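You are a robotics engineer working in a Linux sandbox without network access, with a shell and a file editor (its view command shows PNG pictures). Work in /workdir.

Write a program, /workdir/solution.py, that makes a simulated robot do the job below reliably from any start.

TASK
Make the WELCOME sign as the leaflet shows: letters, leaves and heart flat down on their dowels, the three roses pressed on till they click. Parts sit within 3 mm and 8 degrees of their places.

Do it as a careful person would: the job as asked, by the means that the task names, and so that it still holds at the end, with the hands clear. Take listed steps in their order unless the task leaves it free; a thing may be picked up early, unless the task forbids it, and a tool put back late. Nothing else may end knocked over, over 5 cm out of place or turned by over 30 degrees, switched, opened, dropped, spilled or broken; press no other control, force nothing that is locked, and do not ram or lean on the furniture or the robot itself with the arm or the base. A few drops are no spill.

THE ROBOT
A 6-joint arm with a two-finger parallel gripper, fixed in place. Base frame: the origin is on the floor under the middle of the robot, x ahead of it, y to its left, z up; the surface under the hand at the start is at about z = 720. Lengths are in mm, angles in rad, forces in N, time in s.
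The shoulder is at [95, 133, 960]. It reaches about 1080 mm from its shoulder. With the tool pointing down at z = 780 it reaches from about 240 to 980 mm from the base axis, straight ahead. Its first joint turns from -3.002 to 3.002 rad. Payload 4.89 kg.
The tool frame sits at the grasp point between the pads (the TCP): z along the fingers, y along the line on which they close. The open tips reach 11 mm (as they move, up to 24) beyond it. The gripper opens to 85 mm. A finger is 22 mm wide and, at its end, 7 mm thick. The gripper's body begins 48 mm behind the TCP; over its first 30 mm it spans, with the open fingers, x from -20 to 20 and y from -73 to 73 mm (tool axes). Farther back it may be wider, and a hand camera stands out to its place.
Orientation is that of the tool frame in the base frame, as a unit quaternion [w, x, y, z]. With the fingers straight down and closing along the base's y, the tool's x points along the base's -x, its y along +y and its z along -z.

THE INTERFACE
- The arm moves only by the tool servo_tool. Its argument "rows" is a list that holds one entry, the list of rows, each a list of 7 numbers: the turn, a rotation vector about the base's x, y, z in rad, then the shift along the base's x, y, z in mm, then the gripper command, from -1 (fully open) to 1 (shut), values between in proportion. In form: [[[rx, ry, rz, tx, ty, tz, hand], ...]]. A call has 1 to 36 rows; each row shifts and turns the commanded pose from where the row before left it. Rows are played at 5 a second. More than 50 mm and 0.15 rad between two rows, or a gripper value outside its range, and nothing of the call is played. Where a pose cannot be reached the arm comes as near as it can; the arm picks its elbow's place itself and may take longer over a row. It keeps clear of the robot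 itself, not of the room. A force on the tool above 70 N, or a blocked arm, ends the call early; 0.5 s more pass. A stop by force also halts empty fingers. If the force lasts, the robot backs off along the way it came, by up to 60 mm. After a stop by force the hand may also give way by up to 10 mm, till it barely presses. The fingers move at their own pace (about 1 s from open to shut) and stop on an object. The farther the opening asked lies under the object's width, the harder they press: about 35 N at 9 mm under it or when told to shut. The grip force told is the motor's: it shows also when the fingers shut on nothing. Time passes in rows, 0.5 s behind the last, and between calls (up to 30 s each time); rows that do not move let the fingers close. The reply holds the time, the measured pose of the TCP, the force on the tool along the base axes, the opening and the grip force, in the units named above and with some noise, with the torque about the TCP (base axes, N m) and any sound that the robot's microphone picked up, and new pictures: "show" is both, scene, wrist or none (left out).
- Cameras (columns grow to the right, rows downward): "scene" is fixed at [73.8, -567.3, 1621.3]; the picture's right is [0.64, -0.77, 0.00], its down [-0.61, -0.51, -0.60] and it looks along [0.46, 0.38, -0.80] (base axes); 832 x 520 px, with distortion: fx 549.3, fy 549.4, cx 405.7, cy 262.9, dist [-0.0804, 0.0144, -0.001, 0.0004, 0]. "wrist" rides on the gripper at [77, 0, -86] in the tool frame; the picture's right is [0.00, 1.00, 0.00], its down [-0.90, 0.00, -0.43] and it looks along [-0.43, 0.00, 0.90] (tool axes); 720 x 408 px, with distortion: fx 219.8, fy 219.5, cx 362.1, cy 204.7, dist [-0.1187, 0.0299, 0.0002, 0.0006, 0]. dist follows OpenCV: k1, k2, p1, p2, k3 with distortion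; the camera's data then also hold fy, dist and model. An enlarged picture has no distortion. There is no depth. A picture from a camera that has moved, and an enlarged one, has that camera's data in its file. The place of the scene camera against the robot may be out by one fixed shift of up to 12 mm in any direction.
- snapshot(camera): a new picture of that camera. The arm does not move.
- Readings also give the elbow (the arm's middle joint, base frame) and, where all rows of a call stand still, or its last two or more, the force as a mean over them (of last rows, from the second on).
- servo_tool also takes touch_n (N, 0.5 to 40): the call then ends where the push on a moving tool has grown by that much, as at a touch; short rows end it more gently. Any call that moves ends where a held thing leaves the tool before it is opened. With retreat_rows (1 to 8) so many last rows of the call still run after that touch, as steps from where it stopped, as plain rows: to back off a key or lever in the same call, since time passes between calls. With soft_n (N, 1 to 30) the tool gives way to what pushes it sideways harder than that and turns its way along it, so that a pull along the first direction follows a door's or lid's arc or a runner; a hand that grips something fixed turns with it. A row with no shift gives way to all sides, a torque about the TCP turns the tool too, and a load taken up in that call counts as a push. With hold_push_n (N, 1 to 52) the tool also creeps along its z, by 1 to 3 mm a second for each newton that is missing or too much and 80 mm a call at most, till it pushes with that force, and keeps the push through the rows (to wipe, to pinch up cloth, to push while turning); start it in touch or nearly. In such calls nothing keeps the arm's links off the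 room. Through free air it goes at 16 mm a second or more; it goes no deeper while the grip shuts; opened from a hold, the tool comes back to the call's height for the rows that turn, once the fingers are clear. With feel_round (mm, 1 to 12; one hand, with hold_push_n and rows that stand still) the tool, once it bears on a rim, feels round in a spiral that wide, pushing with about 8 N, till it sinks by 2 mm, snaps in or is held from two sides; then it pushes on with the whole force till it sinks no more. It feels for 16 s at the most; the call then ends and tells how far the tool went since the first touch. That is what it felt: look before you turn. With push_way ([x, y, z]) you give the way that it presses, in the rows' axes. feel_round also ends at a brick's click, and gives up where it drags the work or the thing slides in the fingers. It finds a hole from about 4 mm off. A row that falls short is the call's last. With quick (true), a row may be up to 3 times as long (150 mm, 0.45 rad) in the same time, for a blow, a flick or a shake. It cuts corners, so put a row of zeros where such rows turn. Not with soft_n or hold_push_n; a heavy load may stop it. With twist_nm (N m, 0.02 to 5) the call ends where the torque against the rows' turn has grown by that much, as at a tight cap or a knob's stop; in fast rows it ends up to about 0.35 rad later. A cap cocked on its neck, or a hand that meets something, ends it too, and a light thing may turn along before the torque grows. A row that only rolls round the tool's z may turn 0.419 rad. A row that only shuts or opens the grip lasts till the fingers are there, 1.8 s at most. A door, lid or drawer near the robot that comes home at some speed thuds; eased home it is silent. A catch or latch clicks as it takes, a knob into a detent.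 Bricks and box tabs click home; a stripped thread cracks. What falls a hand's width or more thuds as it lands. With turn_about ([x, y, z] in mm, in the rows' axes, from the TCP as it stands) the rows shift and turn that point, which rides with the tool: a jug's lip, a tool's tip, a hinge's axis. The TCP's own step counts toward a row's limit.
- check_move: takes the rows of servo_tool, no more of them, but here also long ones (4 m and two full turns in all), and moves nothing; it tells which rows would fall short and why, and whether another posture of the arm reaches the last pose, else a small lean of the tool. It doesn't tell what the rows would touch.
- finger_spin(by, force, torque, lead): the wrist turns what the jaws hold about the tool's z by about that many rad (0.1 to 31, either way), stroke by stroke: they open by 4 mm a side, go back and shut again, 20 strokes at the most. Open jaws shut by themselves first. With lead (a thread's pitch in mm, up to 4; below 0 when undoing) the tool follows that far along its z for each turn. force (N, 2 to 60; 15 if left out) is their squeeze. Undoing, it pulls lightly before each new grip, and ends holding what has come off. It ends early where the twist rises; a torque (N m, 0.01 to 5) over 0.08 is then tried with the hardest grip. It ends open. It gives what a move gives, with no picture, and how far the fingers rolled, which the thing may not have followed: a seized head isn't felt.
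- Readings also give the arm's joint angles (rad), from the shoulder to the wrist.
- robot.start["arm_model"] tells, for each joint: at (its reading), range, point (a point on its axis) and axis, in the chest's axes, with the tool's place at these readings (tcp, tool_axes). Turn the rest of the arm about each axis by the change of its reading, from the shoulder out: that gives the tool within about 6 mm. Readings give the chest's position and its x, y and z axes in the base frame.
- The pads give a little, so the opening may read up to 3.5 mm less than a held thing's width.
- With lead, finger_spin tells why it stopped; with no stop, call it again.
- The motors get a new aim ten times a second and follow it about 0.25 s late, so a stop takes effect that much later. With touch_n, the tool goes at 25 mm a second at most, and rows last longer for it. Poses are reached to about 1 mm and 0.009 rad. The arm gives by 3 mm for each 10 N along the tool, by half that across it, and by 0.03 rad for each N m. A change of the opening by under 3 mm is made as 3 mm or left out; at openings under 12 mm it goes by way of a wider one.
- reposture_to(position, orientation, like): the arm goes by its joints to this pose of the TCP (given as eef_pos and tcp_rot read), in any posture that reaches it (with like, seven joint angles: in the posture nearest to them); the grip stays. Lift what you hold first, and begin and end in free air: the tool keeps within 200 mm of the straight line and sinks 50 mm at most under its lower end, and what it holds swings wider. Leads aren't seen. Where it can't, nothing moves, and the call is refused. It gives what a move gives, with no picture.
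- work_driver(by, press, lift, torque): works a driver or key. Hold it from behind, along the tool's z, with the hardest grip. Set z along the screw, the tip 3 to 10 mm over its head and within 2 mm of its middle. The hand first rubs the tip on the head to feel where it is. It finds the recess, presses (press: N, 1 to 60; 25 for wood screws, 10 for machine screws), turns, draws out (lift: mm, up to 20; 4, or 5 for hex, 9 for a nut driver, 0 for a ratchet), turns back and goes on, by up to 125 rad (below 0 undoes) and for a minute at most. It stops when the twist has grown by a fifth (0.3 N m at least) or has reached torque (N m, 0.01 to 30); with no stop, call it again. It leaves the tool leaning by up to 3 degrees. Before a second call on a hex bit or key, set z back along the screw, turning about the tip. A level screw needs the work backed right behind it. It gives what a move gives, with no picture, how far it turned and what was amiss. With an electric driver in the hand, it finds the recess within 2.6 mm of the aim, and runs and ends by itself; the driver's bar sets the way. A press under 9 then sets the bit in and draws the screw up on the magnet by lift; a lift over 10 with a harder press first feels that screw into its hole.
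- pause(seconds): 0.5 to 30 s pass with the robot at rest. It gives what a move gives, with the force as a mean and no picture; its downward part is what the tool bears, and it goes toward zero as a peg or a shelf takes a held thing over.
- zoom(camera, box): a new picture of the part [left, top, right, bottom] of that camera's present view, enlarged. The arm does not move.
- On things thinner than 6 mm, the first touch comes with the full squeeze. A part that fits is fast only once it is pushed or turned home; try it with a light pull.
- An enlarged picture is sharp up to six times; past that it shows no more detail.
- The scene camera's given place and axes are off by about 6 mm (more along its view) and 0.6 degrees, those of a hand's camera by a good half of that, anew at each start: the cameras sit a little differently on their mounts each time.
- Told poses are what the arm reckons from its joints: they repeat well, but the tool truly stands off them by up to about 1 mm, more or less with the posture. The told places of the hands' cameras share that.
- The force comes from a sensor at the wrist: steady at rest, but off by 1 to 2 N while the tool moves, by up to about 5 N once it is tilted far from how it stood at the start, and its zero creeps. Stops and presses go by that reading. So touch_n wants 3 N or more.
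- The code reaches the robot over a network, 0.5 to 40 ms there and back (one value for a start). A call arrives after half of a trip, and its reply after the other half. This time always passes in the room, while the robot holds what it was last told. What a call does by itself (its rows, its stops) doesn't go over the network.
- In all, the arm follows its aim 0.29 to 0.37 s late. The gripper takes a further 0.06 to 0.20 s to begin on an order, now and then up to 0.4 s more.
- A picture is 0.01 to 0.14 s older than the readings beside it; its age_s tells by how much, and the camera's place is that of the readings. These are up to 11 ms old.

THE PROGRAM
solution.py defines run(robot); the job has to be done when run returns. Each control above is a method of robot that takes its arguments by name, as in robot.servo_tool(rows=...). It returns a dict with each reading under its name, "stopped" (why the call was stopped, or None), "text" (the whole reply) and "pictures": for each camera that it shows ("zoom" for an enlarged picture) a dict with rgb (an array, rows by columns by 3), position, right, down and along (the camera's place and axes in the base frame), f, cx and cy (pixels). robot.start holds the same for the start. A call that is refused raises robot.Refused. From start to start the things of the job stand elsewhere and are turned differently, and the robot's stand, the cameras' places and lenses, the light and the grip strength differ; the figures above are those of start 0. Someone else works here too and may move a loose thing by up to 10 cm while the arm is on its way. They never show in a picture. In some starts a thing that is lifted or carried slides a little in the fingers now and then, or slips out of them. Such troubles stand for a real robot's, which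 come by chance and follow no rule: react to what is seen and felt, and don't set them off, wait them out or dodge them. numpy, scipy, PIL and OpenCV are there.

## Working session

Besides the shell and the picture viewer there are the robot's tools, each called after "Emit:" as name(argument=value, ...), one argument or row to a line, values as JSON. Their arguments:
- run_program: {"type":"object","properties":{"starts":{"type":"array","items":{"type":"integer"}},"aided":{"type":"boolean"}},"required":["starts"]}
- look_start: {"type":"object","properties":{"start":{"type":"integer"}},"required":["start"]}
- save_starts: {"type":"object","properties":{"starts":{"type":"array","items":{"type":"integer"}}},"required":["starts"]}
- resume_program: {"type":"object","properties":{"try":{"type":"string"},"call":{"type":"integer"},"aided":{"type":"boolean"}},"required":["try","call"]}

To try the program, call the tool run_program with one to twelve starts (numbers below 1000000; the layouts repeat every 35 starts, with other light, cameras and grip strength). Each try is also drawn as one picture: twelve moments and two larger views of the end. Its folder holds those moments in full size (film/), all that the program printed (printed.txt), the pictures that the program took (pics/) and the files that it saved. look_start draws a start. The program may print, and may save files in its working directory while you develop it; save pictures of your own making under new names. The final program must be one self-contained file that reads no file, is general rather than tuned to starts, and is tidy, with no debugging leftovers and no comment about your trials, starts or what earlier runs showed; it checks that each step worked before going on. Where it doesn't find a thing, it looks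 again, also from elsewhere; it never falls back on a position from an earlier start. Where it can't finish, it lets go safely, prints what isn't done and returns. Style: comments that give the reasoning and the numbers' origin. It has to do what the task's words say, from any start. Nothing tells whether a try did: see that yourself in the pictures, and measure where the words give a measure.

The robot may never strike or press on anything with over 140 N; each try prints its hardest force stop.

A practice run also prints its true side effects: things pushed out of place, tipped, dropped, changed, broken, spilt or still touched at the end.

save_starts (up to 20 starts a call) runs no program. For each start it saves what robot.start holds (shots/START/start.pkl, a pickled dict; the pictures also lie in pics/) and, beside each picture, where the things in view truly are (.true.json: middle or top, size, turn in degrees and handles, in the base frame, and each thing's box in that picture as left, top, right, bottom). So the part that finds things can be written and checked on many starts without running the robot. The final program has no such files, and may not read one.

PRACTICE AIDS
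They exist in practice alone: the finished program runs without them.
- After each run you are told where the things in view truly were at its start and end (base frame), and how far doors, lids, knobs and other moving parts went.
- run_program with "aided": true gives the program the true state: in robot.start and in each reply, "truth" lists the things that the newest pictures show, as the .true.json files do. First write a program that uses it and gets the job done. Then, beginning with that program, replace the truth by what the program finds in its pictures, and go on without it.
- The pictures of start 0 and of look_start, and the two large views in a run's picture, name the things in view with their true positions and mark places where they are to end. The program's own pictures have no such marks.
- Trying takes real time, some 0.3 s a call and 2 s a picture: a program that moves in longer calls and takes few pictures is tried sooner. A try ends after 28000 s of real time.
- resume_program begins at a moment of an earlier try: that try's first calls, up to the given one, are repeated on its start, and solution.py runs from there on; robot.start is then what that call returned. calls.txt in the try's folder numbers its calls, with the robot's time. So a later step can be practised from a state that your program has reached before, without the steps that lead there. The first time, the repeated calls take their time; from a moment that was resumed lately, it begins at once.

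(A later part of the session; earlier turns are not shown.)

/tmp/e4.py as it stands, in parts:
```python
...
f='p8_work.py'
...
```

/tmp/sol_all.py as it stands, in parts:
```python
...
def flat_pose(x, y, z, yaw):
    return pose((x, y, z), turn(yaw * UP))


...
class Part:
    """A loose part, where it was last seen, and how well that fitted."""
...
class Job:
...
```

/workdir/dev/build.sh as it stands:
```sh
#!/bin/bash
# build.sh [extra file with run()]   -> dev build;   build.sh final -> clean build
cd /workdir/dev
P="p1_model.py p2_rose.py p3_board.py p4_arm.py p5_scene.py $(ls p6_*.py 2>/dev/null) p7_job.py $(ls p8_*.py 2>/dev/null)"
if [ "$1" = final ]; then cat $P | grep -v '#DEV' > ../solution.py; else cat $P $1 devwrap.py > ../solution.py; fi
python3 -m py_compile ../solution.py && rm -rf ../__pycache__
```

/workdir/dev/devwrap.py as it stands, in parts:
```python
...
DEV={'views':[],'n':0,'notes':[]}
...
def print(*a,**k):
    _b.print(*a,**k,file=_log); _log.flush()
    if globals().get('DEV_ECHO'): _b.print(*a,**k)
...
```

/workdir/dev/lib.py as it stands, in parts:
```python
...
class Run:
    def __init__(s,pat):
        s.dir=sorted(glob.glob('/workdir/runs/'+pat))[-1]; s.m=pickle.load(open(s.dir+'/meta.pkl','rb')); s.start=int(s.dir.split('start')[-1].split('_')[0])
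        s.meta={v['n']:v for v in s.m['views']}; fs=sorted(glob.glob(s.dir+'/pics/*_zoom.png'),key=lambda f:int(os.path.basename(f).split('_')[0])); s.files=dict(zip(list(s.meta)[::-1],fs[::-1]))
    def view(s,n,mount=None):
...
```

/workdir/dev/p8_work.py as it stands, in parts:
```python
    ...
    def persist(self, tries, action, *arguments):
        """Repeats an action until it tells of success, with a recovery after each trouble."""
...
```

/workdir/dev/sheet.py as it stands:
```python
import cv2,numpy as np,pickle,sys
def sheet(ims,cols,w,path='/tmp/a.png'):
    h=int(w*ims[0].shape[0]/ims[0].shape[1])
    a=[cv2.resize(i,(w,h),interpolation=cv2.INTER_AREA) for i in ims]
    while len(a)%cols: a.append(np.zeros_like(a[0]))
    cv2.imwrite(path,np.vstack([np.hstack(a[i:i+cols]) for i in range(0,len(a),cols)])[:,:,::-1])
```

Emit:
run_program(
  starts=[59,61,63,94,96,98],
  aided=true,
)

```text
start 59: the program ran to its end; ended at 909 s after 466 calls; force stops 0; side effects: none; picture: runs/021_start59/film.png
truly, at the start (base frame, mm): round sign board middle [517.0, 432.0, 735.0], turned -47.0 degrees; wooden letter w middle [313.0, 581.0, 736.0], turned -49.0 degrees; wooden letter e middle [131.0, 653.0, 736.0], turned -6.0 degrees; wooden letter l middle [173.0, 720.0, 727.0], turned -69.0 degrees; wooden letter c middle [221.0, 516.0, 736.0], turned -55.0 degrees; wooden letter o middle [299.0, 774.0, 736.0], turned -27.0 degrees; wooden letter m middle [135.0, 559.0, 736.0], turned 28.0 degrees; wooden letter e middle [434.0, 721.0, 727.0], turned 39.0 degrees; wooden leaf middle [813.0, 291.0, 735.0], turned -114.0 degrees; wooden leaf middle [567.0, 119.0, 726.0], turned -125.0 degrees; wooden leaf middle [859.0, 89.0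, 726.0], turned 43.0 degrees; wooden leaf middle [687.0, 239.0, 735.0], turned -46.0 degrees; wooden leaf middle [909.0, 290.0, 726.0], turned -166.0 degrees; wooden leaf middle [640.0, 108.0, 735.0], turned 169.0 degrees; wooden heart middle [255.0, 663.0, 735.0], turned -151.0 degrees; large rose middle [739.0, 187.0, 742.0], turned 45.0 degrees
truly, at the end (base frame, mm): round sign board middle [517.0, 432.0, 735.0], turned -47.0 degrees; wooden letter w middle [421.0, 533.0, 748.0], turned -47.0 degrees; wooden letter e middle [457.0, 495.0, 748.0], turned -47.0 degrees; wooden letter l middle [485.0, 466.0, 748.0], turned -46.0 degrees; wooden letter c middle [514.0, 434.0, 748.0], turned -47.0 degrees; wooden letter o middle [549.0, 399.0, 748.0], turned 134.0 degrees; wooden letter m middle [586.0, 359.0, 748.0], turned -46.0 degrees; wooden letter e middle [619.0, 324.0, 748.0], turned -46.0 degrees; wooden leaf middle [535.0, 291.0, 747.0], turned 176.0 degrees; wooden leaf middle [394.0, 400.0, 747.0], turned 121.0 degrees; wooden leaf middle [657.0, 411.0, 747.0], turned -71.0 degrees; wooden leaf middle [476.0, 312.0, 747.0], turned 146.0 degrees; wooden leaf middle [504.0, 575.0, 747.0], turned 158.0 degrees; wooden leaf middle [377.0, 459.0, 747.0], turned -89.0 degrees; wooden heart middle [436.0, 356.0, 747.0], turned -47.0 degrees; large rose middle [602.0, 513.0, 755.0], turned -48.0 degrees
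real 1626 cpu 244 calls 466 pics 144 clock 908.6 done 17

start 61: the program ran to its end; ended at 869 s after 455 calls; force stops 0; side effects: none; picture: runs/021_start61/film.png
truly, at the start (base frame, mm): round sign board middle [531.0, 431.0, 735.0], turned -44.0 degrees; wooden letter w middle [331.0, 595.0, 736.0], turned -50.0 degrees; wooden letter e middle [263.0, 812.0, 733.0], turned 80.0 degrees; wooden letter l middle [417.0, 649.0, 736.0], turned -165.0 degrees; wooden letter c middle [173.0, 607.0, 736.0], turned 137.0 degrees; wooden letter o middle [186.0, 528.0, 734.0], turned -33.0 degrees; wooden letter m middle [332.0, 735.0, 736.0], turned 159.0 degrees; wooden letter e middle [500.0, 775.0, 727.0], turned -143.0 degrees; wooden leaf middle [849.0, 342.0, 726.0], turned -47.0 degrees; wooden leaf middle [796.0, -13.0, 726.0], turned -141.0 degrees; wooden leaf middle [694.0, 1.0, 726.0], turned -161.0 degrees; wooden leaf middle [666.0, 220.0, 735.0], turned 147.0 degrees; wooden leaf middle [943.0, 165.0, 726.0], turned -144.0 degrees; wooden leaf middle [888.0, 220.0, 735.0], turned -40.0 degrees; wooden heart middle [280.0, 648.0, 735.0], turned -47.0 degrees; large rose middle [718.0, 167.0, 742.0], turned 50.0 degrees
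truly, at the end (base frame, mm): round sign board middle [531.0, 431.0, 735.0], turned -44.0 degrees; wooden letter w middle [432.0, 528.0, 748.0], turned -45.0 degrees; wooden letter e middle [470.0, 491.0, 748.0], turned -44.0 degrees; wooden letter l middle [498.0, 464.0, 748.0], turned -44.0 degrees; wooden letter c middle [529.0, 434.0, 748.0], turned -44.0 degrees; wooden letter o middle [564.0, 399.0, 748.0], turned 136.0 degrees; wooden letter m middle [603.0, 361.0, 748.0], turned -44.0 degrees; wooden letter e middle [638.0, 326.0, 748.0], turned -44.0 degrees; wooden leaf middle [672.0, 416.0, 747.0], turned 111.0 degrees; wooden leaf middle [496.0, 309.0, 747.0], turned 147.0 degrees; wooden leaf middle [555.0, 291.0, 747.0], turned -2.0 degrees; wooden leaf middle [391.0, 452.0, 747.0], turned 93.0 degrees; wooden leaf middle [409.0, 393.0, 747.0], turned 123.0 degrees; wooden heart middle [452.0, 351.0, 747.0], turned -44.0 degrees; large rose middle [613.0, 515.0, 755.0], turned 7.0 degrees; small rose middle [564.0, 547.0, 753.0], turned -148.0 degrees
real 1530 cpu 177 calls 455 pics 139 clock 868.8 done 17

start 63: the program ran to its end; ended at 887 s after 481 calls; force stops 0; side effects: none; picture: runs/021_start63/film.png
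truly, at the start (base frame, mm): round sign board middle [524.0, 436.0, 735.0], turned -46.0 degrees; wooden letter w middle [324.0, 584.0, 736.0], turned -51.0 degrees; wooden letter e middle [497.0, 752.0, 727.0], turned -44.0 degrees; wooden letter l middle [130.0, 614.0, 736.0], turned -81.0 degrees; wooden letter c middle [193.0, 561.0, 736.0], turned 117.0 degrees; wooden letter o middle [189.0, 756.0, 727.0], turned 145.0 degrees; wooden letter m middle [314.0, 816.0, 733.0], turned 44.0 degrees; wooden letter e middle [255.0, 519.0, 736.0], turned -12.0 degrees; wooden leaf middle [868.0, 327.0, 726.0], turned 85.0 degrees; wooden leaf middle [927.0, 263.0, 726.0], turned -115.0 degrees; wooden leaf middle [935.0, 113.0, 726.0], turned 102.0 degrees; wooden leaf middle [709.0, 265.0, 735.0], turned 139.0 degrees; wooden leaf middle [840.0, 55.0, 726.0], turned 100.0 degrees; wooden leaf middle [721.0, 62.0, 735.0], turned 55.0 degrees; wooden heart middle [262.0, 667.0, 735.0], turned 164.0 degrees; large rose middle [739.0, 187.0, 742.0], turned 45.0 degrees
truly, at the end (base frame, mm): round sign board middle [524.0, 436.0, 735.0], turned -46.0 degrees; wooden letter w middle [427.0, 535.0, 748.0], turned -46.0 degrees; wooden letter e middle [464.0, 497.0, 748.0], turned -46.0 degrees; wooden letter l middle [492.0, 469.0, 748.0], turned -45.0 degrees; wooden letter c middle [522.0, 438.0, 748.0], turned -46.0 degrees; wooden letter o middle [556.0, 402.0, 748.0], turned -45.0 degrees; wooden letter m middle [594.0, 364.0, 748.0], turned -46.0 degrees; wooden letter e middle [628.0, 328.0, 748.0], turned -46.0 degrees; wooden leaf middle [509.0, 577.0, 747.0], turned -21.0 degrees; wooden leaf middle [384.0, 460.0, 747.0], turned 92.0 degrees; wooden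 leaf middle [485.0, 314.0, 747.0], turned -34.0 degrees; wooden leaf middle [545.0, 296.0, 747.0], turned -4.0 degrees; wooden leaf middle [665.0, 417.0, 747.0], turned -70.0 degrees; wooden leaf middle [402.0, 401.0, 747.0], turned 122.0 degrees; wooden heart middle [444.0, 357.0, 747.0], turned -46.0 degrees; large rose middle [609.0, 518.0, 755.0], turned 6.0 degrees
real 1455 cpu 113 calls 481 pics 148 clock 887.0 done 17

start 94: the program ran to its end; ended at 935 s after 478 calls; force stops 0; side effects: none; picture: runs/021_start94/film.png
truly, at the start (base frame, mm): round sign board middle [517.0, 432.0, 735.0], turned -47.0 degrees; wooden letter w middle [313.0, 581.0, 736.0], turned -49.0 degrees; wooden letter e middle [131.0, 653.0, 736.0], turned -6.0 degrees; wooden letter l middle [173.0, 720.0, 727.0], turned -69.0 degrees; wooden letter c middle [221.0, 516.0, 736.0], turned -55.0 degrees; wooden letter o middle [299.0, 774.0, 736.0], turned -27.0 degrees; wooden letter m middle [135.0, 559.0, 736.0], turned 28.0 degrees; wooden letter e middle [434.0, 721.0, 727.0], turned 39.0 degrees; wooden leaf middle [813.0, 291.0, 735.0], turned -114.0 degrees; wooden leaf middle [567.0, 119.0, 726.0], turned -125.0 degrees; wooden leaf middle [859.0, 89.0, 726.0], turned 43.0 degrees; wooden leaf middle [687.0, 239.0, 735.0], turned -46.0 degrees; wooden leaf middle [909.0, 290.0, 726.0], turned -166.0 degrees; wooden leaf middle [640.0, 108.0, 735.0], turned 169.0 degrees; wooden heart middle [255.0, 663.0, 735.0], turned -151.0 degrees; large rose middle [739.0, 187.0, 742.0], turned 45.0 degrees
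truly, at the end (base frame, mm): round sign board middle [517.0, 432.0, 735.0], turned -47.0 degrees; wooden letter w middle [421.0, 533.0, 748.0], turned -47.0 degrees; wooden letter e middle [458.0, 495.0, 748.0], turned -47.0 degrees; wooden letter l middle [485.0, 466.0, 748.0], turned -45.0 degrees; wooden letter c middle [515.0, 434.0, 748.0], turned -47.0 degrees; wooden letter o middle [548.0, 398.0, 748.0], turned 134.0 degrees; wooden letter m middle [585.0, 359.0, 748.0], turned -46.0 degrees; wooden letter e middle [619.0, 324.0, 748.0], turned -47.0 degrees; wooden leaf middle [657.0, 412.0, 747.0], turned 109.0 degrees; wooden leaf middle [378.0, 459.0, 747.0], turned 91.0 degrees; wooden leaf middle [504.0, 574.0, 747.0], turned -20.0 degrees; wooden leaf middle [476.0, 312.0, 747.0], turned 146.0 degrees; wooden leaf middle [394.0, 399.0, 747.0], turned 121.0 degrees; wooden leaf middle [536.0, 292.0, 747.0], turned -4.0 degrees; wooden heart middle [435.0, 355.0, 747.0], turned -47.0 degrees; large rose middle [602.0, 513.0, 755.0], turned 5.0 degrees
real 1587 cpu 200 calls 478 pics 150 clock 935.2 done 17

start 96: the program ran to its end; ended at 920 s after 483 calls; force stops 0; side effects: none; picture: runs/021_start96/film.png
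truly, at the start (base frame, mm): round sign board middle [531.0, 431.0, 735.0], turned -44.0 degrees; wooden letter w middle [331.0, 595.0, 736.0], turned -50.0 degrees; wooden letter e middle [263.0, 812.0, 733.0], turned 80.0 degrees; wooden letter l middle [417.0, 649.0, 736.0], turned -165.0 degrees; wooden letter c middle [173.0, 607.0, 736.0], turned 137.0 degrees; wooden letter o middle [186.0, 528.0, 734.0], turned -33.0 degrees; wooden letter m middle [332.0, 735.0, 736.0], turned 159.0 degrees; wooden letter e middle [500.0, 775.0, 727.0], turned -143.0 degrees; wooden leaf middle [849.0, 342.0, 726.0], turned -47.0 degrees; wooden leaf middle [796.0, -13.0, 726.0], turned -141.0 degrees; wooden leaf middle [694.0, 1.0, 726.0], turned -161.0 degrees; wooden leaf middle [666.0, 220.0, 735.0], turned 147.0 degrees; wooden leaf middle [943.0, 165.0, 726.0], turned -144.0 degrees; wooden leaf middle [888.0, 220.0, 735.0], turned -40.0 degrees; wooden heart middle [280.0, 648.0, 735.0], turned -47.0 degrees; large rose middle [718.0, 167.0, 742.0], turned 50.0 degrees
truly, at the end (base frame, mm): round sign board middle [531.0, 431.0, 735.0], turned -44.0 degrees; wooden letter w middle [432.0, 528.0, 748.0], turned -45.0 degrees; wooden letter e middle [469.0, 491.0, 748.0], turned -44.0 degrees; wooden letter l middle [498.0, 463.0, 748.0], turned -44.0 degrees; wooden letter c middle [528.0, 433.0, 748.0], turned -44.0 degrees; wooden letter o middle [564.0, 398.0, 748.0], turned 136.0 degrees; wooden letter m middle [603.0, 360.0, 748.0], turned -44.0 degrees; wooden letter e middle [637.0, 327.0, 748.0], turned -44.0 degrees; wooden leaf middle [391.0, 453.0, 747.0], turned 93.0 degrees; wooden leaf middle [495.0, 309.0, 747.0], turned 148.0 degrees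; wooden leaf middle [410.0, 393.0, 747.0], turned -57.0 degrees; wooden leaf middle [672.0, 416.0, 747.0], turned 111.0 degrees; wooden leaf middle [554.0, 291.0, 747.0], turned 178.0 degrees; wooden heart middle [452.0, 351.0, 747.0], turned -45.0 degrees; large rose middle [613.0, 515.0, 755.0], turned 7.0 degrees; small rose middle [564.0, 547.0, 753.0], turned -147.0 degrees
real 1607 cpu 176 calls 483 pics 149 clock 919.5 done 17

start 98: the program ran to its end; ended at 833 s after 467 calls; force stops 0; side effects: none; picture: runs/021_start98/film.png
truly, at the start (base frame, mm): round sign board middle [524.0, 436.0, 735.0], turned -46.0 degrees; wooden letter w middle [324.0, 584.0, 736.0], turned -51.0 degrees; wooden letter e middle [497.0, 752.0, 727.0], turned -44.0 degrees; wooden letter l middle [130.0, 614.0, 736.0], turned -81.0 degrees; wooden letter c middle [193.0, 561.0, 736.0], turned 117.0 degrees; wooden letter o middle [189.0, 756.0, 727.0], turned 145.0 degrees; wooden letter m middle [314.0, 816.0, 733.0], turned 44.0 degrees; wooden letter e middle [255.0, 519.0, 736.0], turned -12.0 degrees; wooden leaf middle [868.0, 327.0, 726.0], turned 85.0 degrees; wooden leaf middle [927.0, 263.0, 726.0], turned -115.0 degrees; wooden leaf middle [935.0, 113.0, 726.0], turned 102.0 degrees; wooden leaf middle [709.0, 265.0, 735.0], turned 139.0 degrees; wooden leaf middle [840.0, 55.0, 726.0], turned 100.0 degrees; wooden leaf middle [721.0, 62.0, 735.0], turned 55.0 degrees; wooden heart middle [262.0, 667.0, 735.0], turned 164.0 degrees; large rose middle [739.0, 187.0, 742.0], turned 45.0 degrees
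truly, at the end (base frame, mm): round sign board middle [524.0, 436.0, 735.0], turned -46.0 degrees; wooden letter w middle [428.0, 535.0, 748.0], turned -46.0 degrees; wooden letter e middle [464.0, 498.0, 748.0], turned -46.0 degrees; wooden letter l middle [492.0, 469.0, 748.0], turned -46.0 degrees; wooden letter c middle [523.0, 438.0, 748.0], turned -46.0 degrees; wooden letter o middle [557.0, 402.0, 748.0], turned -46.0 degrees; wooden letter m middle [595.0, 363.0, 748.0], turned -46.0 degrees; wooden letter e middle [629.0, 329.0, 748.0], turned -45.0 degrees; wooden leaf middle [665.0, 417.0, 747.0], turned -70.0 degrees; wooden leaf middle [385.0, 461.0, 747.0], turned 92.0 degrees; wooden leaf middle [509.0, 578.0, 747.0], turned -22.0 degrees; wooden leaf middle [544.0, 295.0, 747.0], turned -4.0 degrees; wooden leaf middle [485.0, 315.0, 747.0], turned -34.0 degrees; wooden leaf middle [402.0, 401.0, 747.0], turned -58.0 degrees; wooden heart middle [444.0, 357.0, 747.0], turned -46.0 degrees; large rose middle [609.0, 518.0, 755.0], turned 10.0 degrees
real 1362 cpu 102 calls 467 pics 145 clock 833.0 done 17
```

```bash
cd /workdir/dev; python3 brief.py 021 | cut -c1-200; cat > t35.py <<'EOF'
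from lib import *
ims=[]
for d in sorted(glob.glob('/workdir/runs/'+sys.argv[1]+'_*')):
    fs=sorted(glob.glob(d+'/pics/*_zoom.png'),key=lambda f:int(os.path.basename(f).split('_')[0]))
    js=[json.load(open(f[:-4]+'.json')) for f in fs]; f0=js[0]['f']
    k=max(i for i,j in enumerate(js) if j['f']<1.05*f0)+1     # the last overview of the board
    im=cv2.imread(fs[k])[:,:,::-1].copy(); h,w=im.shape[:2]
    im=np.ascontiguousarray(im[:int(h*.86),int(w*.25):int(w*.75)]); cv2.putText(im,d.split('start')[-1],(5,30),0,1,(255,255,0),2); ims.append(im)
sheet(ims,int(sys.argv[2]),1500//int(sys.argv[2]))
EOF
python3 t35.py 021 3
```

```text
== 021_start59
survey 17 [('er M', (1.22))] mats 2 leaflet True
letter W   n48 at [313. 581. 729.] tilt 0 plan 0.0 hold 0.0 lean 0 w 47 share 1.37/0.98 shift 0.5 grip 0.5 f 24 [ 0.19 -0.08  0.62]
   unravel n73 [131. 653. 736.] [('letter E', 1.22)] -> letter E 1.22 (array([131.2, 653.1, 735.5]), 0)
letter L   n98 at [173. 720. 720.] tilt 1 plan 2.4 hold 1.7 lean 10 w 52 share 1.33/0.88 shift 0.1 grip 0.7 f 23 [-0.23 -0.28  1.08]
     held n104 share 0.89 d [-0.3 -1.3 -3.3] [-5.2 -0.8 -0.9] | board n105 [0.92 0.96 0.83] [-0.1  0.3 -0. ] [-0.1 -0.1 -0. ]
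letter M   n165 at [135. 559. 729.] tilt 0 plan 0.0 hold 0.0 lean 0 w 52 share 1.25/0.93 shift 0.7 grip 0.3 f 23 [-0.08 -0.53  1.04]
   unravel n190 [434. 722. 727.] [('letter E', 1.21)] -> letter E 1.21 (array([433.8, 721.7, 726.4]), 1)
leaf       n303 at [567. 119. 720.] tilt 0 plan 0.0 hold 0.0 lean 0 w 25 share 1.41/0.98 shift 0.3 grip -0.2 f 22 [ 0.44 -0.24  0.56]
     first h 8.5
     lower n317 h 8.3 [-0.41  0.46] [ 0.4 -0.2  0.6] [0.04, 0.06, 0.01] 0
The sign is made.
   press forces ['8.76', '8.11']
== 021_start61
survey 17 [('er O', (1.23)), ('er M', (1.24))] mats 2 leaflet True
letter W   n48 at [332. 595. 728.] tilt 0 plan 0.0 hold 0.0 lean 0 w 47 share 1.38/0.99 shift 0.3 grip 0.3 f 33 [-0.06  0.57  0.83]
   unravel n73 [264. 811. 731.] [('letter E', 1.24)] -> letter E 1.24 (array([264. , 811.4, 732.2]), 10)
leaf       n230 at [849. 341. 719.] tilt 0 plan 0.0 hold 0.0 lean 0 w 25 share 1.42/0.95 shift 0.2 grip -0.2 f 29 [ 0.5  -0.07  1.05]
     first h 8.1
large rose n363 at [718. 166. 728.] tilt 0 plan 0.0 hold 0.0 lean 0 w 48 share 1.47/1.00 shift 0.2 grip -1.0 f 34 [0.22 0.59 0.97]
     first h 8.5
The sign is made.
   press forces ['10.69', '9.55']
== 021_start63
survey 17 [] mats 2 leaflet True
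letter W   n48 at [324. 584. 729.] tilt 0 plan 0.0 hold 0.0 lean 0 w 47 share 1.36/0.99 shift 0.7 grip 0.4 f 37 [-0.02  0.13  0.42]
   unravel n73 [497. 751. 727.] [('letter E', 1.3)] -> letter E 1.3 (array([496.9, 751.4, 727. ]), 0)
letter L   n98 at [130. 613. 729.] tilt 0 plan 0.8 hold 0.5 lean 9 w 52 share 1.38/0.92 shift 0.3 grip 0.3 f 36 [-0.5   0.28  0.61]
     held n104 share 0.80 d [-0.7  0.2 -4.1] [-0.2  2.8  0.8] | board n105 [0.95 0.96 0.63] [ 0.2 -0.2 -0.2] [-0.2  0.1 -0. ]
letter O   n142 at [189. 755. 720.] tilt 0 plan 0.0 hold 0.0 lean 0 w 52 share 1.28/0.95 shift 0.1 grip -0.1 f 38 [-0.03  0.34  0.91]
   unravel n167 [314. 815. 732.] [('letter M', 1.33)] -> letter M 1.33 (array([314.1, 815.3, 732.6]), 13)
leaf       n302 at [720.  62. 729.] tilt 0 plan 0.0 hold 0.0 lean 0 w 25 share 1.38/1.00 shift 0.4 grip -0.1 f 34 [-0.05  0.31  0.39]
   [call 307 stopped: stopped in row 18: the held thing left the tool; the commanded pose is now the measured one]
Trying again: stopped in row 18: the held thing left the tool; the commanded pose is now the measured one
   recover at [417.4 459.7 812.2] opening 14.8 24.9 fallen True
   unravel n320 [454. 409. 747.] [('leaf', 1.37)] -> leaf 1.37 (array([453.8, 409.1, 747.2]), 1)
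The sign is made.
   press forces ['14.17', '10.42']
== 021_start94
survey 17 [('er M', (1.22))] mats 2 leaflet True
letter W   n48 at [313. 581. 729.] tilt 0 plan 0.0 hold 0.0 lean 0 w 47 share 1.38/0.99 shift 0.3 grip 0.5 f 33 [-0.4  -0.14  0.43]
   unravel n73 [131. 653. 736.] [('letter E', 1.23)] -> letter E 1.23 (array([131.6, 653.6, 735.9]), 0)
letter L   n98 at [173. 720. 720.] tilt 0 plan 2.3 hold 1.7 lean 10 w 52 share 1.33/0.92 shift 0.2 grip 1.0 f 34 [-0.08 -0.5   0.32]
     held n104 share 0.93 d [-0.7 -1.4 -3. ] [-5.  -0.3 -1.4] | board n105 [0.94 0.96 0.91] [-0.   0.1  0.3] [ 0.  -0.   0.1]
letter M   n164 at [135. 560. 729.] tilt 0 plan 0.0 hold 0.0 lean 0 w 52 share 1.34/0.89 shift 0.3 grip 0.2 f 32 [-0.11  0.13  0.41]
   unravel n189 [434. 722. 727.] [('letter E', 1.31)] -> letter E 1.31 (array([434.3, 721.8, 726.9]), 0)
letter E   n192 at [434. 722. 720.] tilt 0 plan 0.0 hold 0.0 lean 0 w 52 share 1.31/0.91 shift 0.2 grip 0.2 f 32 [0.04 0.16 0.38]
leaf       n214 at [908. 290. 720.] tilt 0 plan 0.0 hold 0.0 lean 0 w 25 share 1.38/0.00 shift 0.0 Trying again: the leaf is no longer where it was
   recover at [908.5 289.8 791.5] opening 33.9 52.0 fallen False
   unravel n225 [859.  89. 726.] [('leaf', 1.4)] -> leaf 1.4 (array([859.4,  88.8, 725.7]), 0)
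leaf       n228 at [859.  89. 720.] tilt 0 plan 0.0 hold 0.0 lean 0 w 25 share 1.40/0.92 shift 0.2 grip -0.2 f 32 [-0.05 -0.17  0.17]
   not there any more: leaf 248 [908.43 289.83 726.24]
The sign is made.
   press forces ['8.7', '8.93']
== 021_start96
survey 17 [('er E', (1.2))] mats 2 leaflet True
letter W   n48 at [331. 595. 729.] tilt 0 plan 0.0 hold 0.0 lean 0 w 47 share 1.37/0.99 shift 0.5 grip 0.5 f 35 [-0.37 -0.05  0.76]
   unravel n74 [263. 812. 732.] [('letter E', 1.19)] -> letter E 1.19 (array([263. , 812.3, 732.7]), 10)
letter M   n165 at [332. 736. 729.] tilt 0 plan 0.0 hold 0.0 lean 0 w 52 share 1.36/0.97 shift 0.4 grip 0.0 f 33 [-0.44 -0.07  0.64]
   unravel n190 [500. 776. 727.] [('letter E', 1.29)] -> letter E 1.29 (array([499.9, 775.2, 726.9]), 1)
letter E   n193 at [500. 776. 720.] tilt 0 plan 5.0 hold 2.8 lean 20 w 52 share 1.29/0.98 shift 0.7 grip 0.7 f 34 [-0.48 -0.84  0.86]
     risk after measuring
     risk 9.601664280874207
     set aside [757. 247. 754.] 3.3 left 0 lean 20
   unravel n213 [754. 253. 735.] [('letter E', 1.29)] -> letter E 1.29 (array([753.9, 252.7, 735.8]), 0)
The sign is made.
   press forces ['10.54', '10.46']
== 021_start98
survey 17 [] mats 2 leaflet True
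letter W   n48 at [324. 584. 729.] tilt 0 plan 0.0 hold 0.0 lean 0 w 47 share 1.40/1.00 shift 0.2 grip 0.4 f 33 [-0.19 -0.12  0.82]
   unravel n73 [498. 752. 727.] [('letter E', 1.28)] -> letter E 1.28 (array([497.4, 752.1, 727.4]), 1)
letter O   n142 at [189. 756. 721.] tilt 0 plan 0.0 hold 0.0 lean 0 w 52 share 1.27/0.91 shift 0.4 grip -0.1 f 34 [ 0.82 -0.32  0.56]
   unravel n167 [315. 816. 733.] [('letter M', 1.33)] -> letter M 1.33 (array([314.8, 815.9, 733.1]), 13)
letter M   n170 at [314. 815. 727.] tilt 13 plan 1.0 hold 0.8 lean 4 w 52 share 1.33/0.89 shift 0.3 grip 0.1 f 32 [0.84 0.12 1.26]
     first h 8.0
   unravel n196 [256. 518. 736.] [('letter E', 1.33)] -> letter E 1.33 (array([256. , 518.3, 736.2]), 0)
large rose n376 at [739. 187. 729.] tilt 0 plan 0.0 hold 0.0 lean 0 w 48 share 1.47/1.00 shift 0.4 grip -1.0 f 35 [ 0.04 -0.63  0.92]
     lower n389 h 4.5 [-0.08  0.43] [-0.2  0.1  0.4] [0.06, -0.08, 0.03] 0
The sign is made.
   press forces ['11.34', '11.54']
```

View /tmp/a.png

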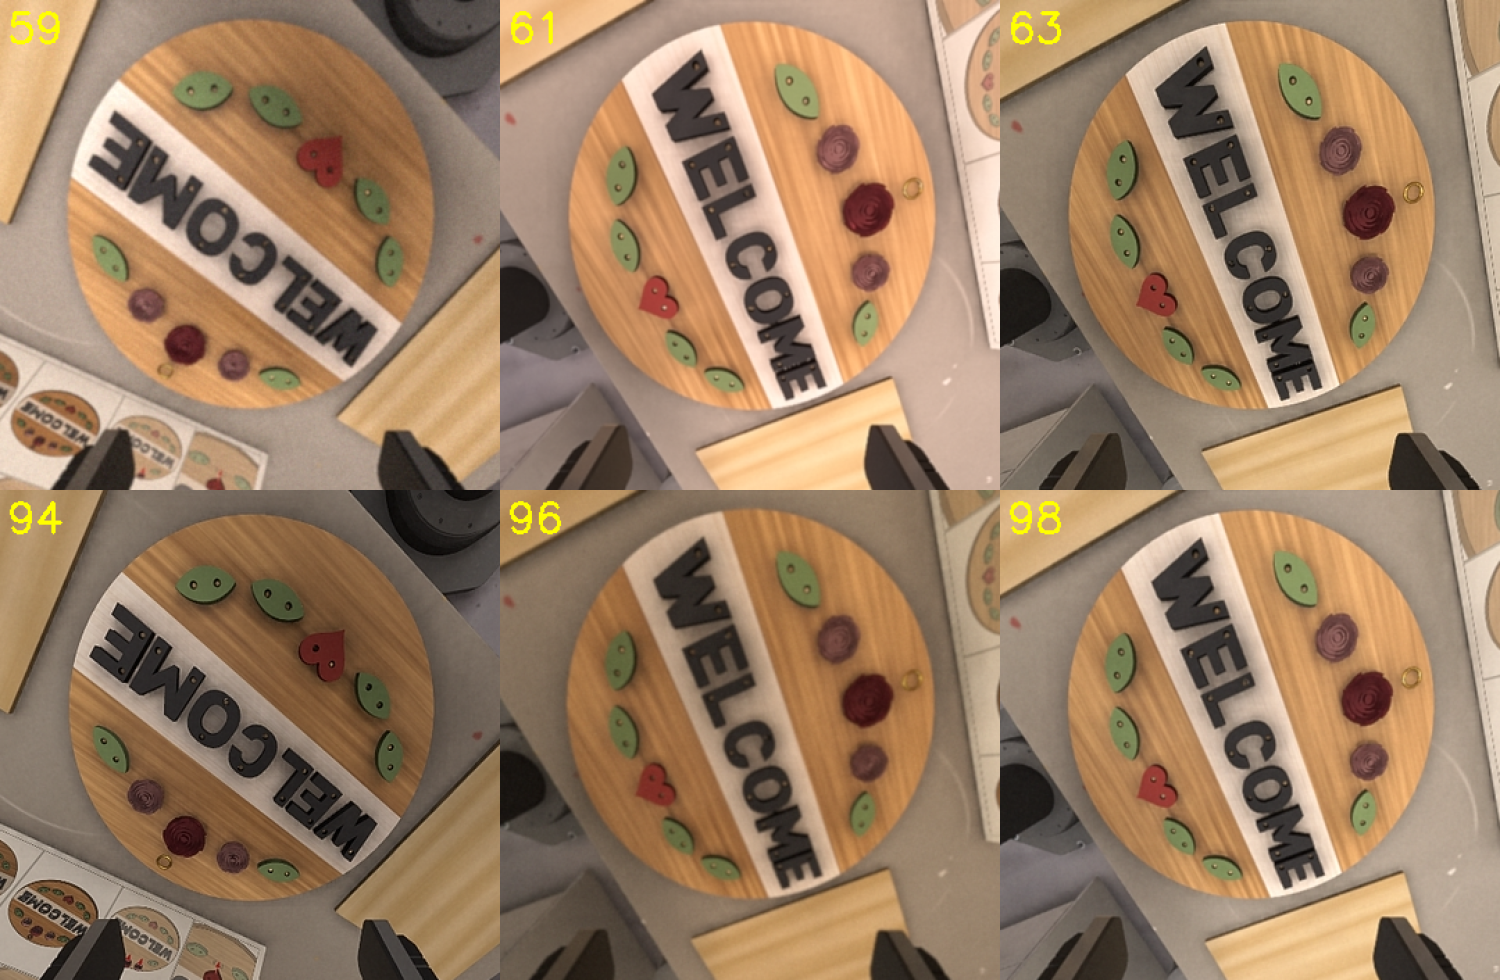

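```bash
cd /workdir/dev; for d in ../runs/021_*; do echo $d snaps $(grep -c "heard: snap" $d/log.txt) pops $(grep -c "pop" $d/log.txt); done; grep -n -A3 "large rose n" ../runs/021_start59/log.txt | head; grep -n "snap\|press" ../runs/021_start59/log.txt; sed -n '/def work/,$p' p8_work.py; cat x_all.py
cat > x_phantom.py <<'EOF'
DEV_CLOCK=2600
_survey=Job.survey
def _s(self):
    _survey(self)
    sc=self.scene
    sc.loose=[p for p in sc.loose if p.shape is not W]
    sc.loose+=[Part(W,flat_pose(1300,700,720,0),1.0),Part(W,sc.board@flat_pose(60,330,-21,0),1.0)]
    return True
Job.survey=_s
def run(robot):
    job=Job(robot); DEV['job']=job
    job.persist(3,job.calibrate); job.persist(2,job.survey)
    print('result',job.persist(10,job.attempt,0),job.barred)
EOF
./build.sh x_phantom.py
```

```text
../runs/021_start59 snaps 3 pops 0
../runs/021_start61 snaps 3 pops 0
../runs/021_start63 snaps 3 pops 0
../runs/021_start94 snaps 3 pops 0
../runs/021_start96 snaps 3 pops 0
../runs/021_start98 snaps 3 pops 0
77:large rose n374 at [739. 187. 729.] tilt 0 plan 0.0 hold 0.0 lean 0 w 48 share 1.46/0.99 shift 0.2 grip -1.0 f 24 [ 0.41 -0.13  2.13]
78-     held n380 share 0.97 d [0.  0.5 0.5] [ 2.5 -0.6  1. ] | board n381 [0.95 0.69 0.  ] [-0.1 -0.2 -0.1] [-0. -0.  0.]
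79-| board n384 [0.94 0.75 0.  ] [0.1 0.2 0. ] [-0. -0. -0.]
80-   [call 387 heard: ['heard: snap']]
80:   [call 387 heard: ['heard: snap']]
88:       press h 1.5 [0.9 0.3 1. ] [-0.03, 0.12, 0.03]
89:       press h 1.4 [ 0.32 -0.32  4.11] [-0.06, 0.11, 0.03]
90:       press h 1.3 [ 0.87 -0.46  6.35] [0.05, 0.19, 0.01]
91:   [call 419 heard: ['heard: snap']]
92:     pressed h 0.5 [ 0.66 -2.44  8.76] 2
98:       press h 1.5 [ 0.9 -0.3  0.2] [0.07, 0.13, 0.0]
99:       press h 1.4 [ 0.76 -0.37  4.  ] [0.07, 0.18, 0.0]
100:       press h 1.3 [ 0.25 -0.41  6.12] [0.08, 0.19, 0.01]
101:   [call 449 heard: ['heard: snap']]
102:     pressed h 0.6 [-0.75 -0.16  8.11] 3
    def work(self):
        """Goes through the leaflet's steps, and again for whatever the inspection finds wanting."""
        if not (self.persist(3, self.calibrate) and self.persist(2, self.survey)):
            return
        for _ in range(3):
            for step in range(len(PLACES)):
                if step not in DEV.get('steps', [step]): continue #DEV
                self.tried, self.barred = [], []
                if step not in self.scene.done and self.persist(10, self.attempt, step):
                    self.scene.done.add(step)
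                    self.persist(2, self.fasten_roses)
            self.persist(2, self.inspect)
            self.persist(1, self.fasten_roses)
            if not self.left_to_do():
                return
            if len(self.scene.done) >= len(DEV.get('steps', PLACES)): return #DEV

    def left_to_do(self):
        done = self.scene.done if self.scene else set()
        left = [f'the {shape.name} of step {step + 1} is not on its dowels'
                for step, (shape, _) in enumerate(PLACES) if step not in done]
        if done and self.arm.clicks < len(self.roses()):
            left.append('a rose has not clicked')
        return left


def run(robot):
    job = Job(robot)
    DEV['job'] = job #DEV
    try:
        job.work()
    except Exception as error:      # whatever it was, the hand must end empty and clear
        print(f'Giving up: {error!r}')
        print(_tb.format_exc()) #DEV
        job.recover()
    left = job.left_to_do()
    print(f'Not done: {"; ".join(left)}.' if left else 'The sign is made.')

DEV_CLOCK=2600
```

Emit:
run_program(
  starts=[63,3],
  aided=true,
)

```text
start 63: the program ran to its end; ended at 127 s after 68 calls; force stops 0; side effects: none; picture: runs/022_start63/film.png
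truly, at the start (base frame, mm): round sign board middle [524.0, 436.0, 735.0], turned -46.0 degrees; wooden letter w middle [324.0, 584.0, 736.0], turned -51.0 degrees; wooden letter e middle [497.0, 752.0, 727.0], turned -44.0 degrees; wooden letter l middle [130.0, 614.0, 736.0], turned -81.0 degrees; wooden letter c middle [193.0, 561.0, 736.0], turned 117.0 degrees; wooden letter o middle [189.0, 756.0, 727.0], turned 145.0 degrees; wooden letter m middle [314.0, 816.0, 733.0], turned 44.0 degrees; wooden letter e middle [255.0, 519.0, 736.0], turned -12.0 degrees; wooden leaf middle [868.0, 327.0, 726.0], turned 85.0 degrees; wooden leaf middle [927.0, 263.0, 726.0], turned -115.0 degrees; wooden leaf middle [935.0, 113.0, 726.0], turned 102.0 degrees; wooden leaf middle [709.0, 265.0, 735.0], turned 139.0 degrees; wooden leaf middle [840.0, 55.0, 726.0], turned 100.0 degrees; wooden leaf middle [721.0, 62.0, 735.0], turned 55.0 degrees; wooden heart middle [262.0, 667.0, 735.0], turned 164.0 degrees; large rose middle [739.0, 187.0, 742.0], turned 45.0 degrees
truly, at the end (base frame, mm): round sign board middle [524.0, 436.0, 735.0], turned -46.0 degrees; wooden letter w middle [427.0, 535.0, 748.0], turned -46.0 degrees; wooden letter e middle [497.0, 752.0, 727.0], turned -44.0 degrees; wooden letter l middle [130.0, 614.0, 736.0], turned -81.0 degrees; wooden letter c middle [193.0, 561.0, 736.0], turned 117.0 degrees; wooden letter o middle [189.0, 756.0, 727.0], turned 145.0 degrees; wooden letter m middle [314.0, 816.0, 733.0], turned 44.0 degrees; wooden letter e middle [255.0, 519.0, 736.0], turned -12.0 degrees; wooden leaf middle [868.0, 327.0, 726.0], turned 85.0 degrees; wooden leaf middle [927.0, 263.0, 726.0], turned -115.0 degrees; wooden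 leaf middle [935.0, 113.0, 726.0], turned 102.0 degrees; wooden leaf middle [721.0, 62.0, 735.0], turned 55.0 degrees; wooden heart middle [262.0, 667.0, 735.0], turned 164.0 degrees; small rose middle [610.0, 131.0, 741.0], turned 102.0 degrees; small rose middle [635.0, 44.0, 732.0], turned -122.0 degrees; letter board middle [273.0, 637.0, 724.0], turned -46.0 degrees
real 201 cpu 44 calls 68 pics 33 clock 127.0 done 0

start 3: the program ran to its end; ended at 131 s after 65 calls; force stops 0; side effects: none; picture: runs/022_start3/film.png
truly, at the start (base frame, mm): round sign board middle [790.0, -15.0, 735.0], turned -90.0 degrees; wooden letter w middle [755.0, 237.0, 736.0], turned -95.0 degrees; wooden letter e middle [884.0, 275.0, 736.0], turned -103.0 degrees; wooden letter l middle [584.0, 328.0, 727.0], turned 21.0 degrees; wooden letter c middle [978.0, 292.0, 727.0], turned 141.0 degrees; wooden letter o middle [652.0, 217.0, 736.0], turned -9.0 degrees; wooden letter m middle [757.0, 432.0, 733.0], turned -167.0 degrees; wooden letter e middle [680.0, 359.0, 736.0], turned 1.0 degrees; wooden leaf middle [873.0, -233.0, 735.0], turned 173.0 degrees; wooden leaf middle [620.0, -334.0, 735.0], turned 109.0 degrees; wooden leaf middle [903.0, -373.0, 731.0], turned 105.0 degrees; wooden leaf middle [806.0, -275.0, 735.0], turned -131.0 degrees; wooden leaf middle [642.0, -430.0, 735.0], turned 177.0 degrees; wooden leaf middle [712.0, -529.0, 726.0], turned -127.0 degrees; wooden heart middle [756.0, 310.0, 735.0], turned -92.0 degrees; large rose middle [755.0, -340.0, 742.0], turned 0.0 degrees
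truly, at the end (base frame, mm): round sign board middle [790.0, -15.0, 735.0], turned -90.0 degrees; wooden letter w middle [791.0, 124.0, 748.0], turned -90.0 degrees; wooden letter e middle [884.0, 275.0, 736.0], turned -103.0 degrees; wooden letter l middle [584.0, 328.0, 727.0], turned 21.0 degrees; wooden letter c middle [978.0, 292.0, 727.0], turned 141.0 degrees; wooden letter o middle [652.0, 217.0, 736.0], turned -9.0 degrees; wooden letter m middle [757.0, 432.0, 733.0], turned -167.0 degrees; wooden letter e middle [680.0, 359.0, 736.0], turned 1.0 degrees; wooden leaf middle [873.0, -233.0, 735.0], turned 173.0 degrees; wooden leaf middle [620.0, -334.0, 735.0], turned 109.0 degrees; wooden leaf middle [806.0, -275.0, 735.0], turned -131.0 degrees; wooden leaf middle [642.0, -430.0, 735.0], turned 177.0 degrees; wooden leaf middle [712.0, -529.0, 726.0], turned -127.0 degrees; wooden heart middle [756.0, 310.0, 735.0], turned -92.0 degrees; large rose middle [755.0, -340.0, 742.0], turned 0.0 degrees; small rose middle [639.0, -503.0, 732.0], turned -43.0 degrees
real 208 cpu 55 calls 65 pics 32 clock 131.0 done 0
```

```bash
cd /workdir/runs; for d in 022_*; do echo $d; cut -c1-170 $d/log.txt; done
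```

```text
022_start3
calibration [0.93 0.26] [790.03 -14.76 740.66] -89.94031781081273 0.059700548643929416 [-0.77  0.49 -3.7 ]
survey 17 [('leaf', np.float64(1.24))] mats 2 leaflet True
   barred: letter W 41 [1300.  700.  727.]
   barred: letter W 41 [1120.09  -74.41  726.66]
letter W   n48 at [755. 237. 729.] tilt 0 plan 0.0 hold 0.0 lean 0 w 47 share 1.39/0.99 shift 0.4 grip 0.4 f 31 [0.18 0.45 0.4 ]
     held n54 share 0.89 d [0.3 0.4 0.1] [0.5 0.4 0.2] | board n55 [0.91 0.88 0.69] [ 0.1 -0.1  0. ] [-0.1  0.  -0.1]
| board n58 [0.93 0.85 0.92] [ 0.1  0.3 -0.2] [-0.   0.1  0.1]
     lower n61 h -0.3 [0.8  0.02] [0.9 0.1 0.7] [-0.01, 0.14, 0.01] 0
     sits 0 n65 share 0.95 [-0.5  0.6  0.2] [ 0.1  0.4 -0. ]
result True [array([1300.,  700.,  727.]), array([1120.09,  -74.41,  726.66])]
022_start63
calibration [0.93 0.26] [523.07 435.29 741.02] -45.85634693281447 0.24488619462910508 [-2.34  1.15  8.64]
survey 17 [] mats 2 leaflet True
   barred: letter W 43 [801.66 622.06 727.02]
   barred: letter W 43 [1300.  700.  727.]
letter W   n50 at [324. 584. 729.] tilt 0 plan 0.0 hold 0.0 lean 0 w 47 share 1.39/0.99 shift 0.3 grip 0.4 f 37 [ 0.19 -0.08  0.47]
     held n56 share 0.89 d [0.  0.4 0.4] [0.1 0.1 0.1] | board n57 [0.9  0.91 0.72] [ 0.1  0.3 -0.2] [-0.2 -0.  -0.1]
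| board n60 [0.93 0.73 0.89] [0.1 0.3 0.2] [-0.2  0.1  0.1]
     lower n63 h -0.6 [0.21 0.06] [-1.27 -0.39  5.7 ] [-0.06, -0.04, 0.01] 0
     sits 0 n68 share 0.94 [-0.3 -0.1 -0. ] [-0.   0.4  0.1]
result True [array([801.66, 622.06, 727.02]), array([1300.,  700.,  727.])]
```

```bash
cd /workdir/dev; ./build.sh final; cd ..; awk 'length>120' solution.py; grep -nE "open\(|DEV|truth|pickle" solution.py; cp solution.py dev/bak/final_c.py; md5sum solution.py; wc -l solution.py
```

```text
11d2641f9461bdc4ec53fe26ed0664eb  solution.py
1892 solution.py
```

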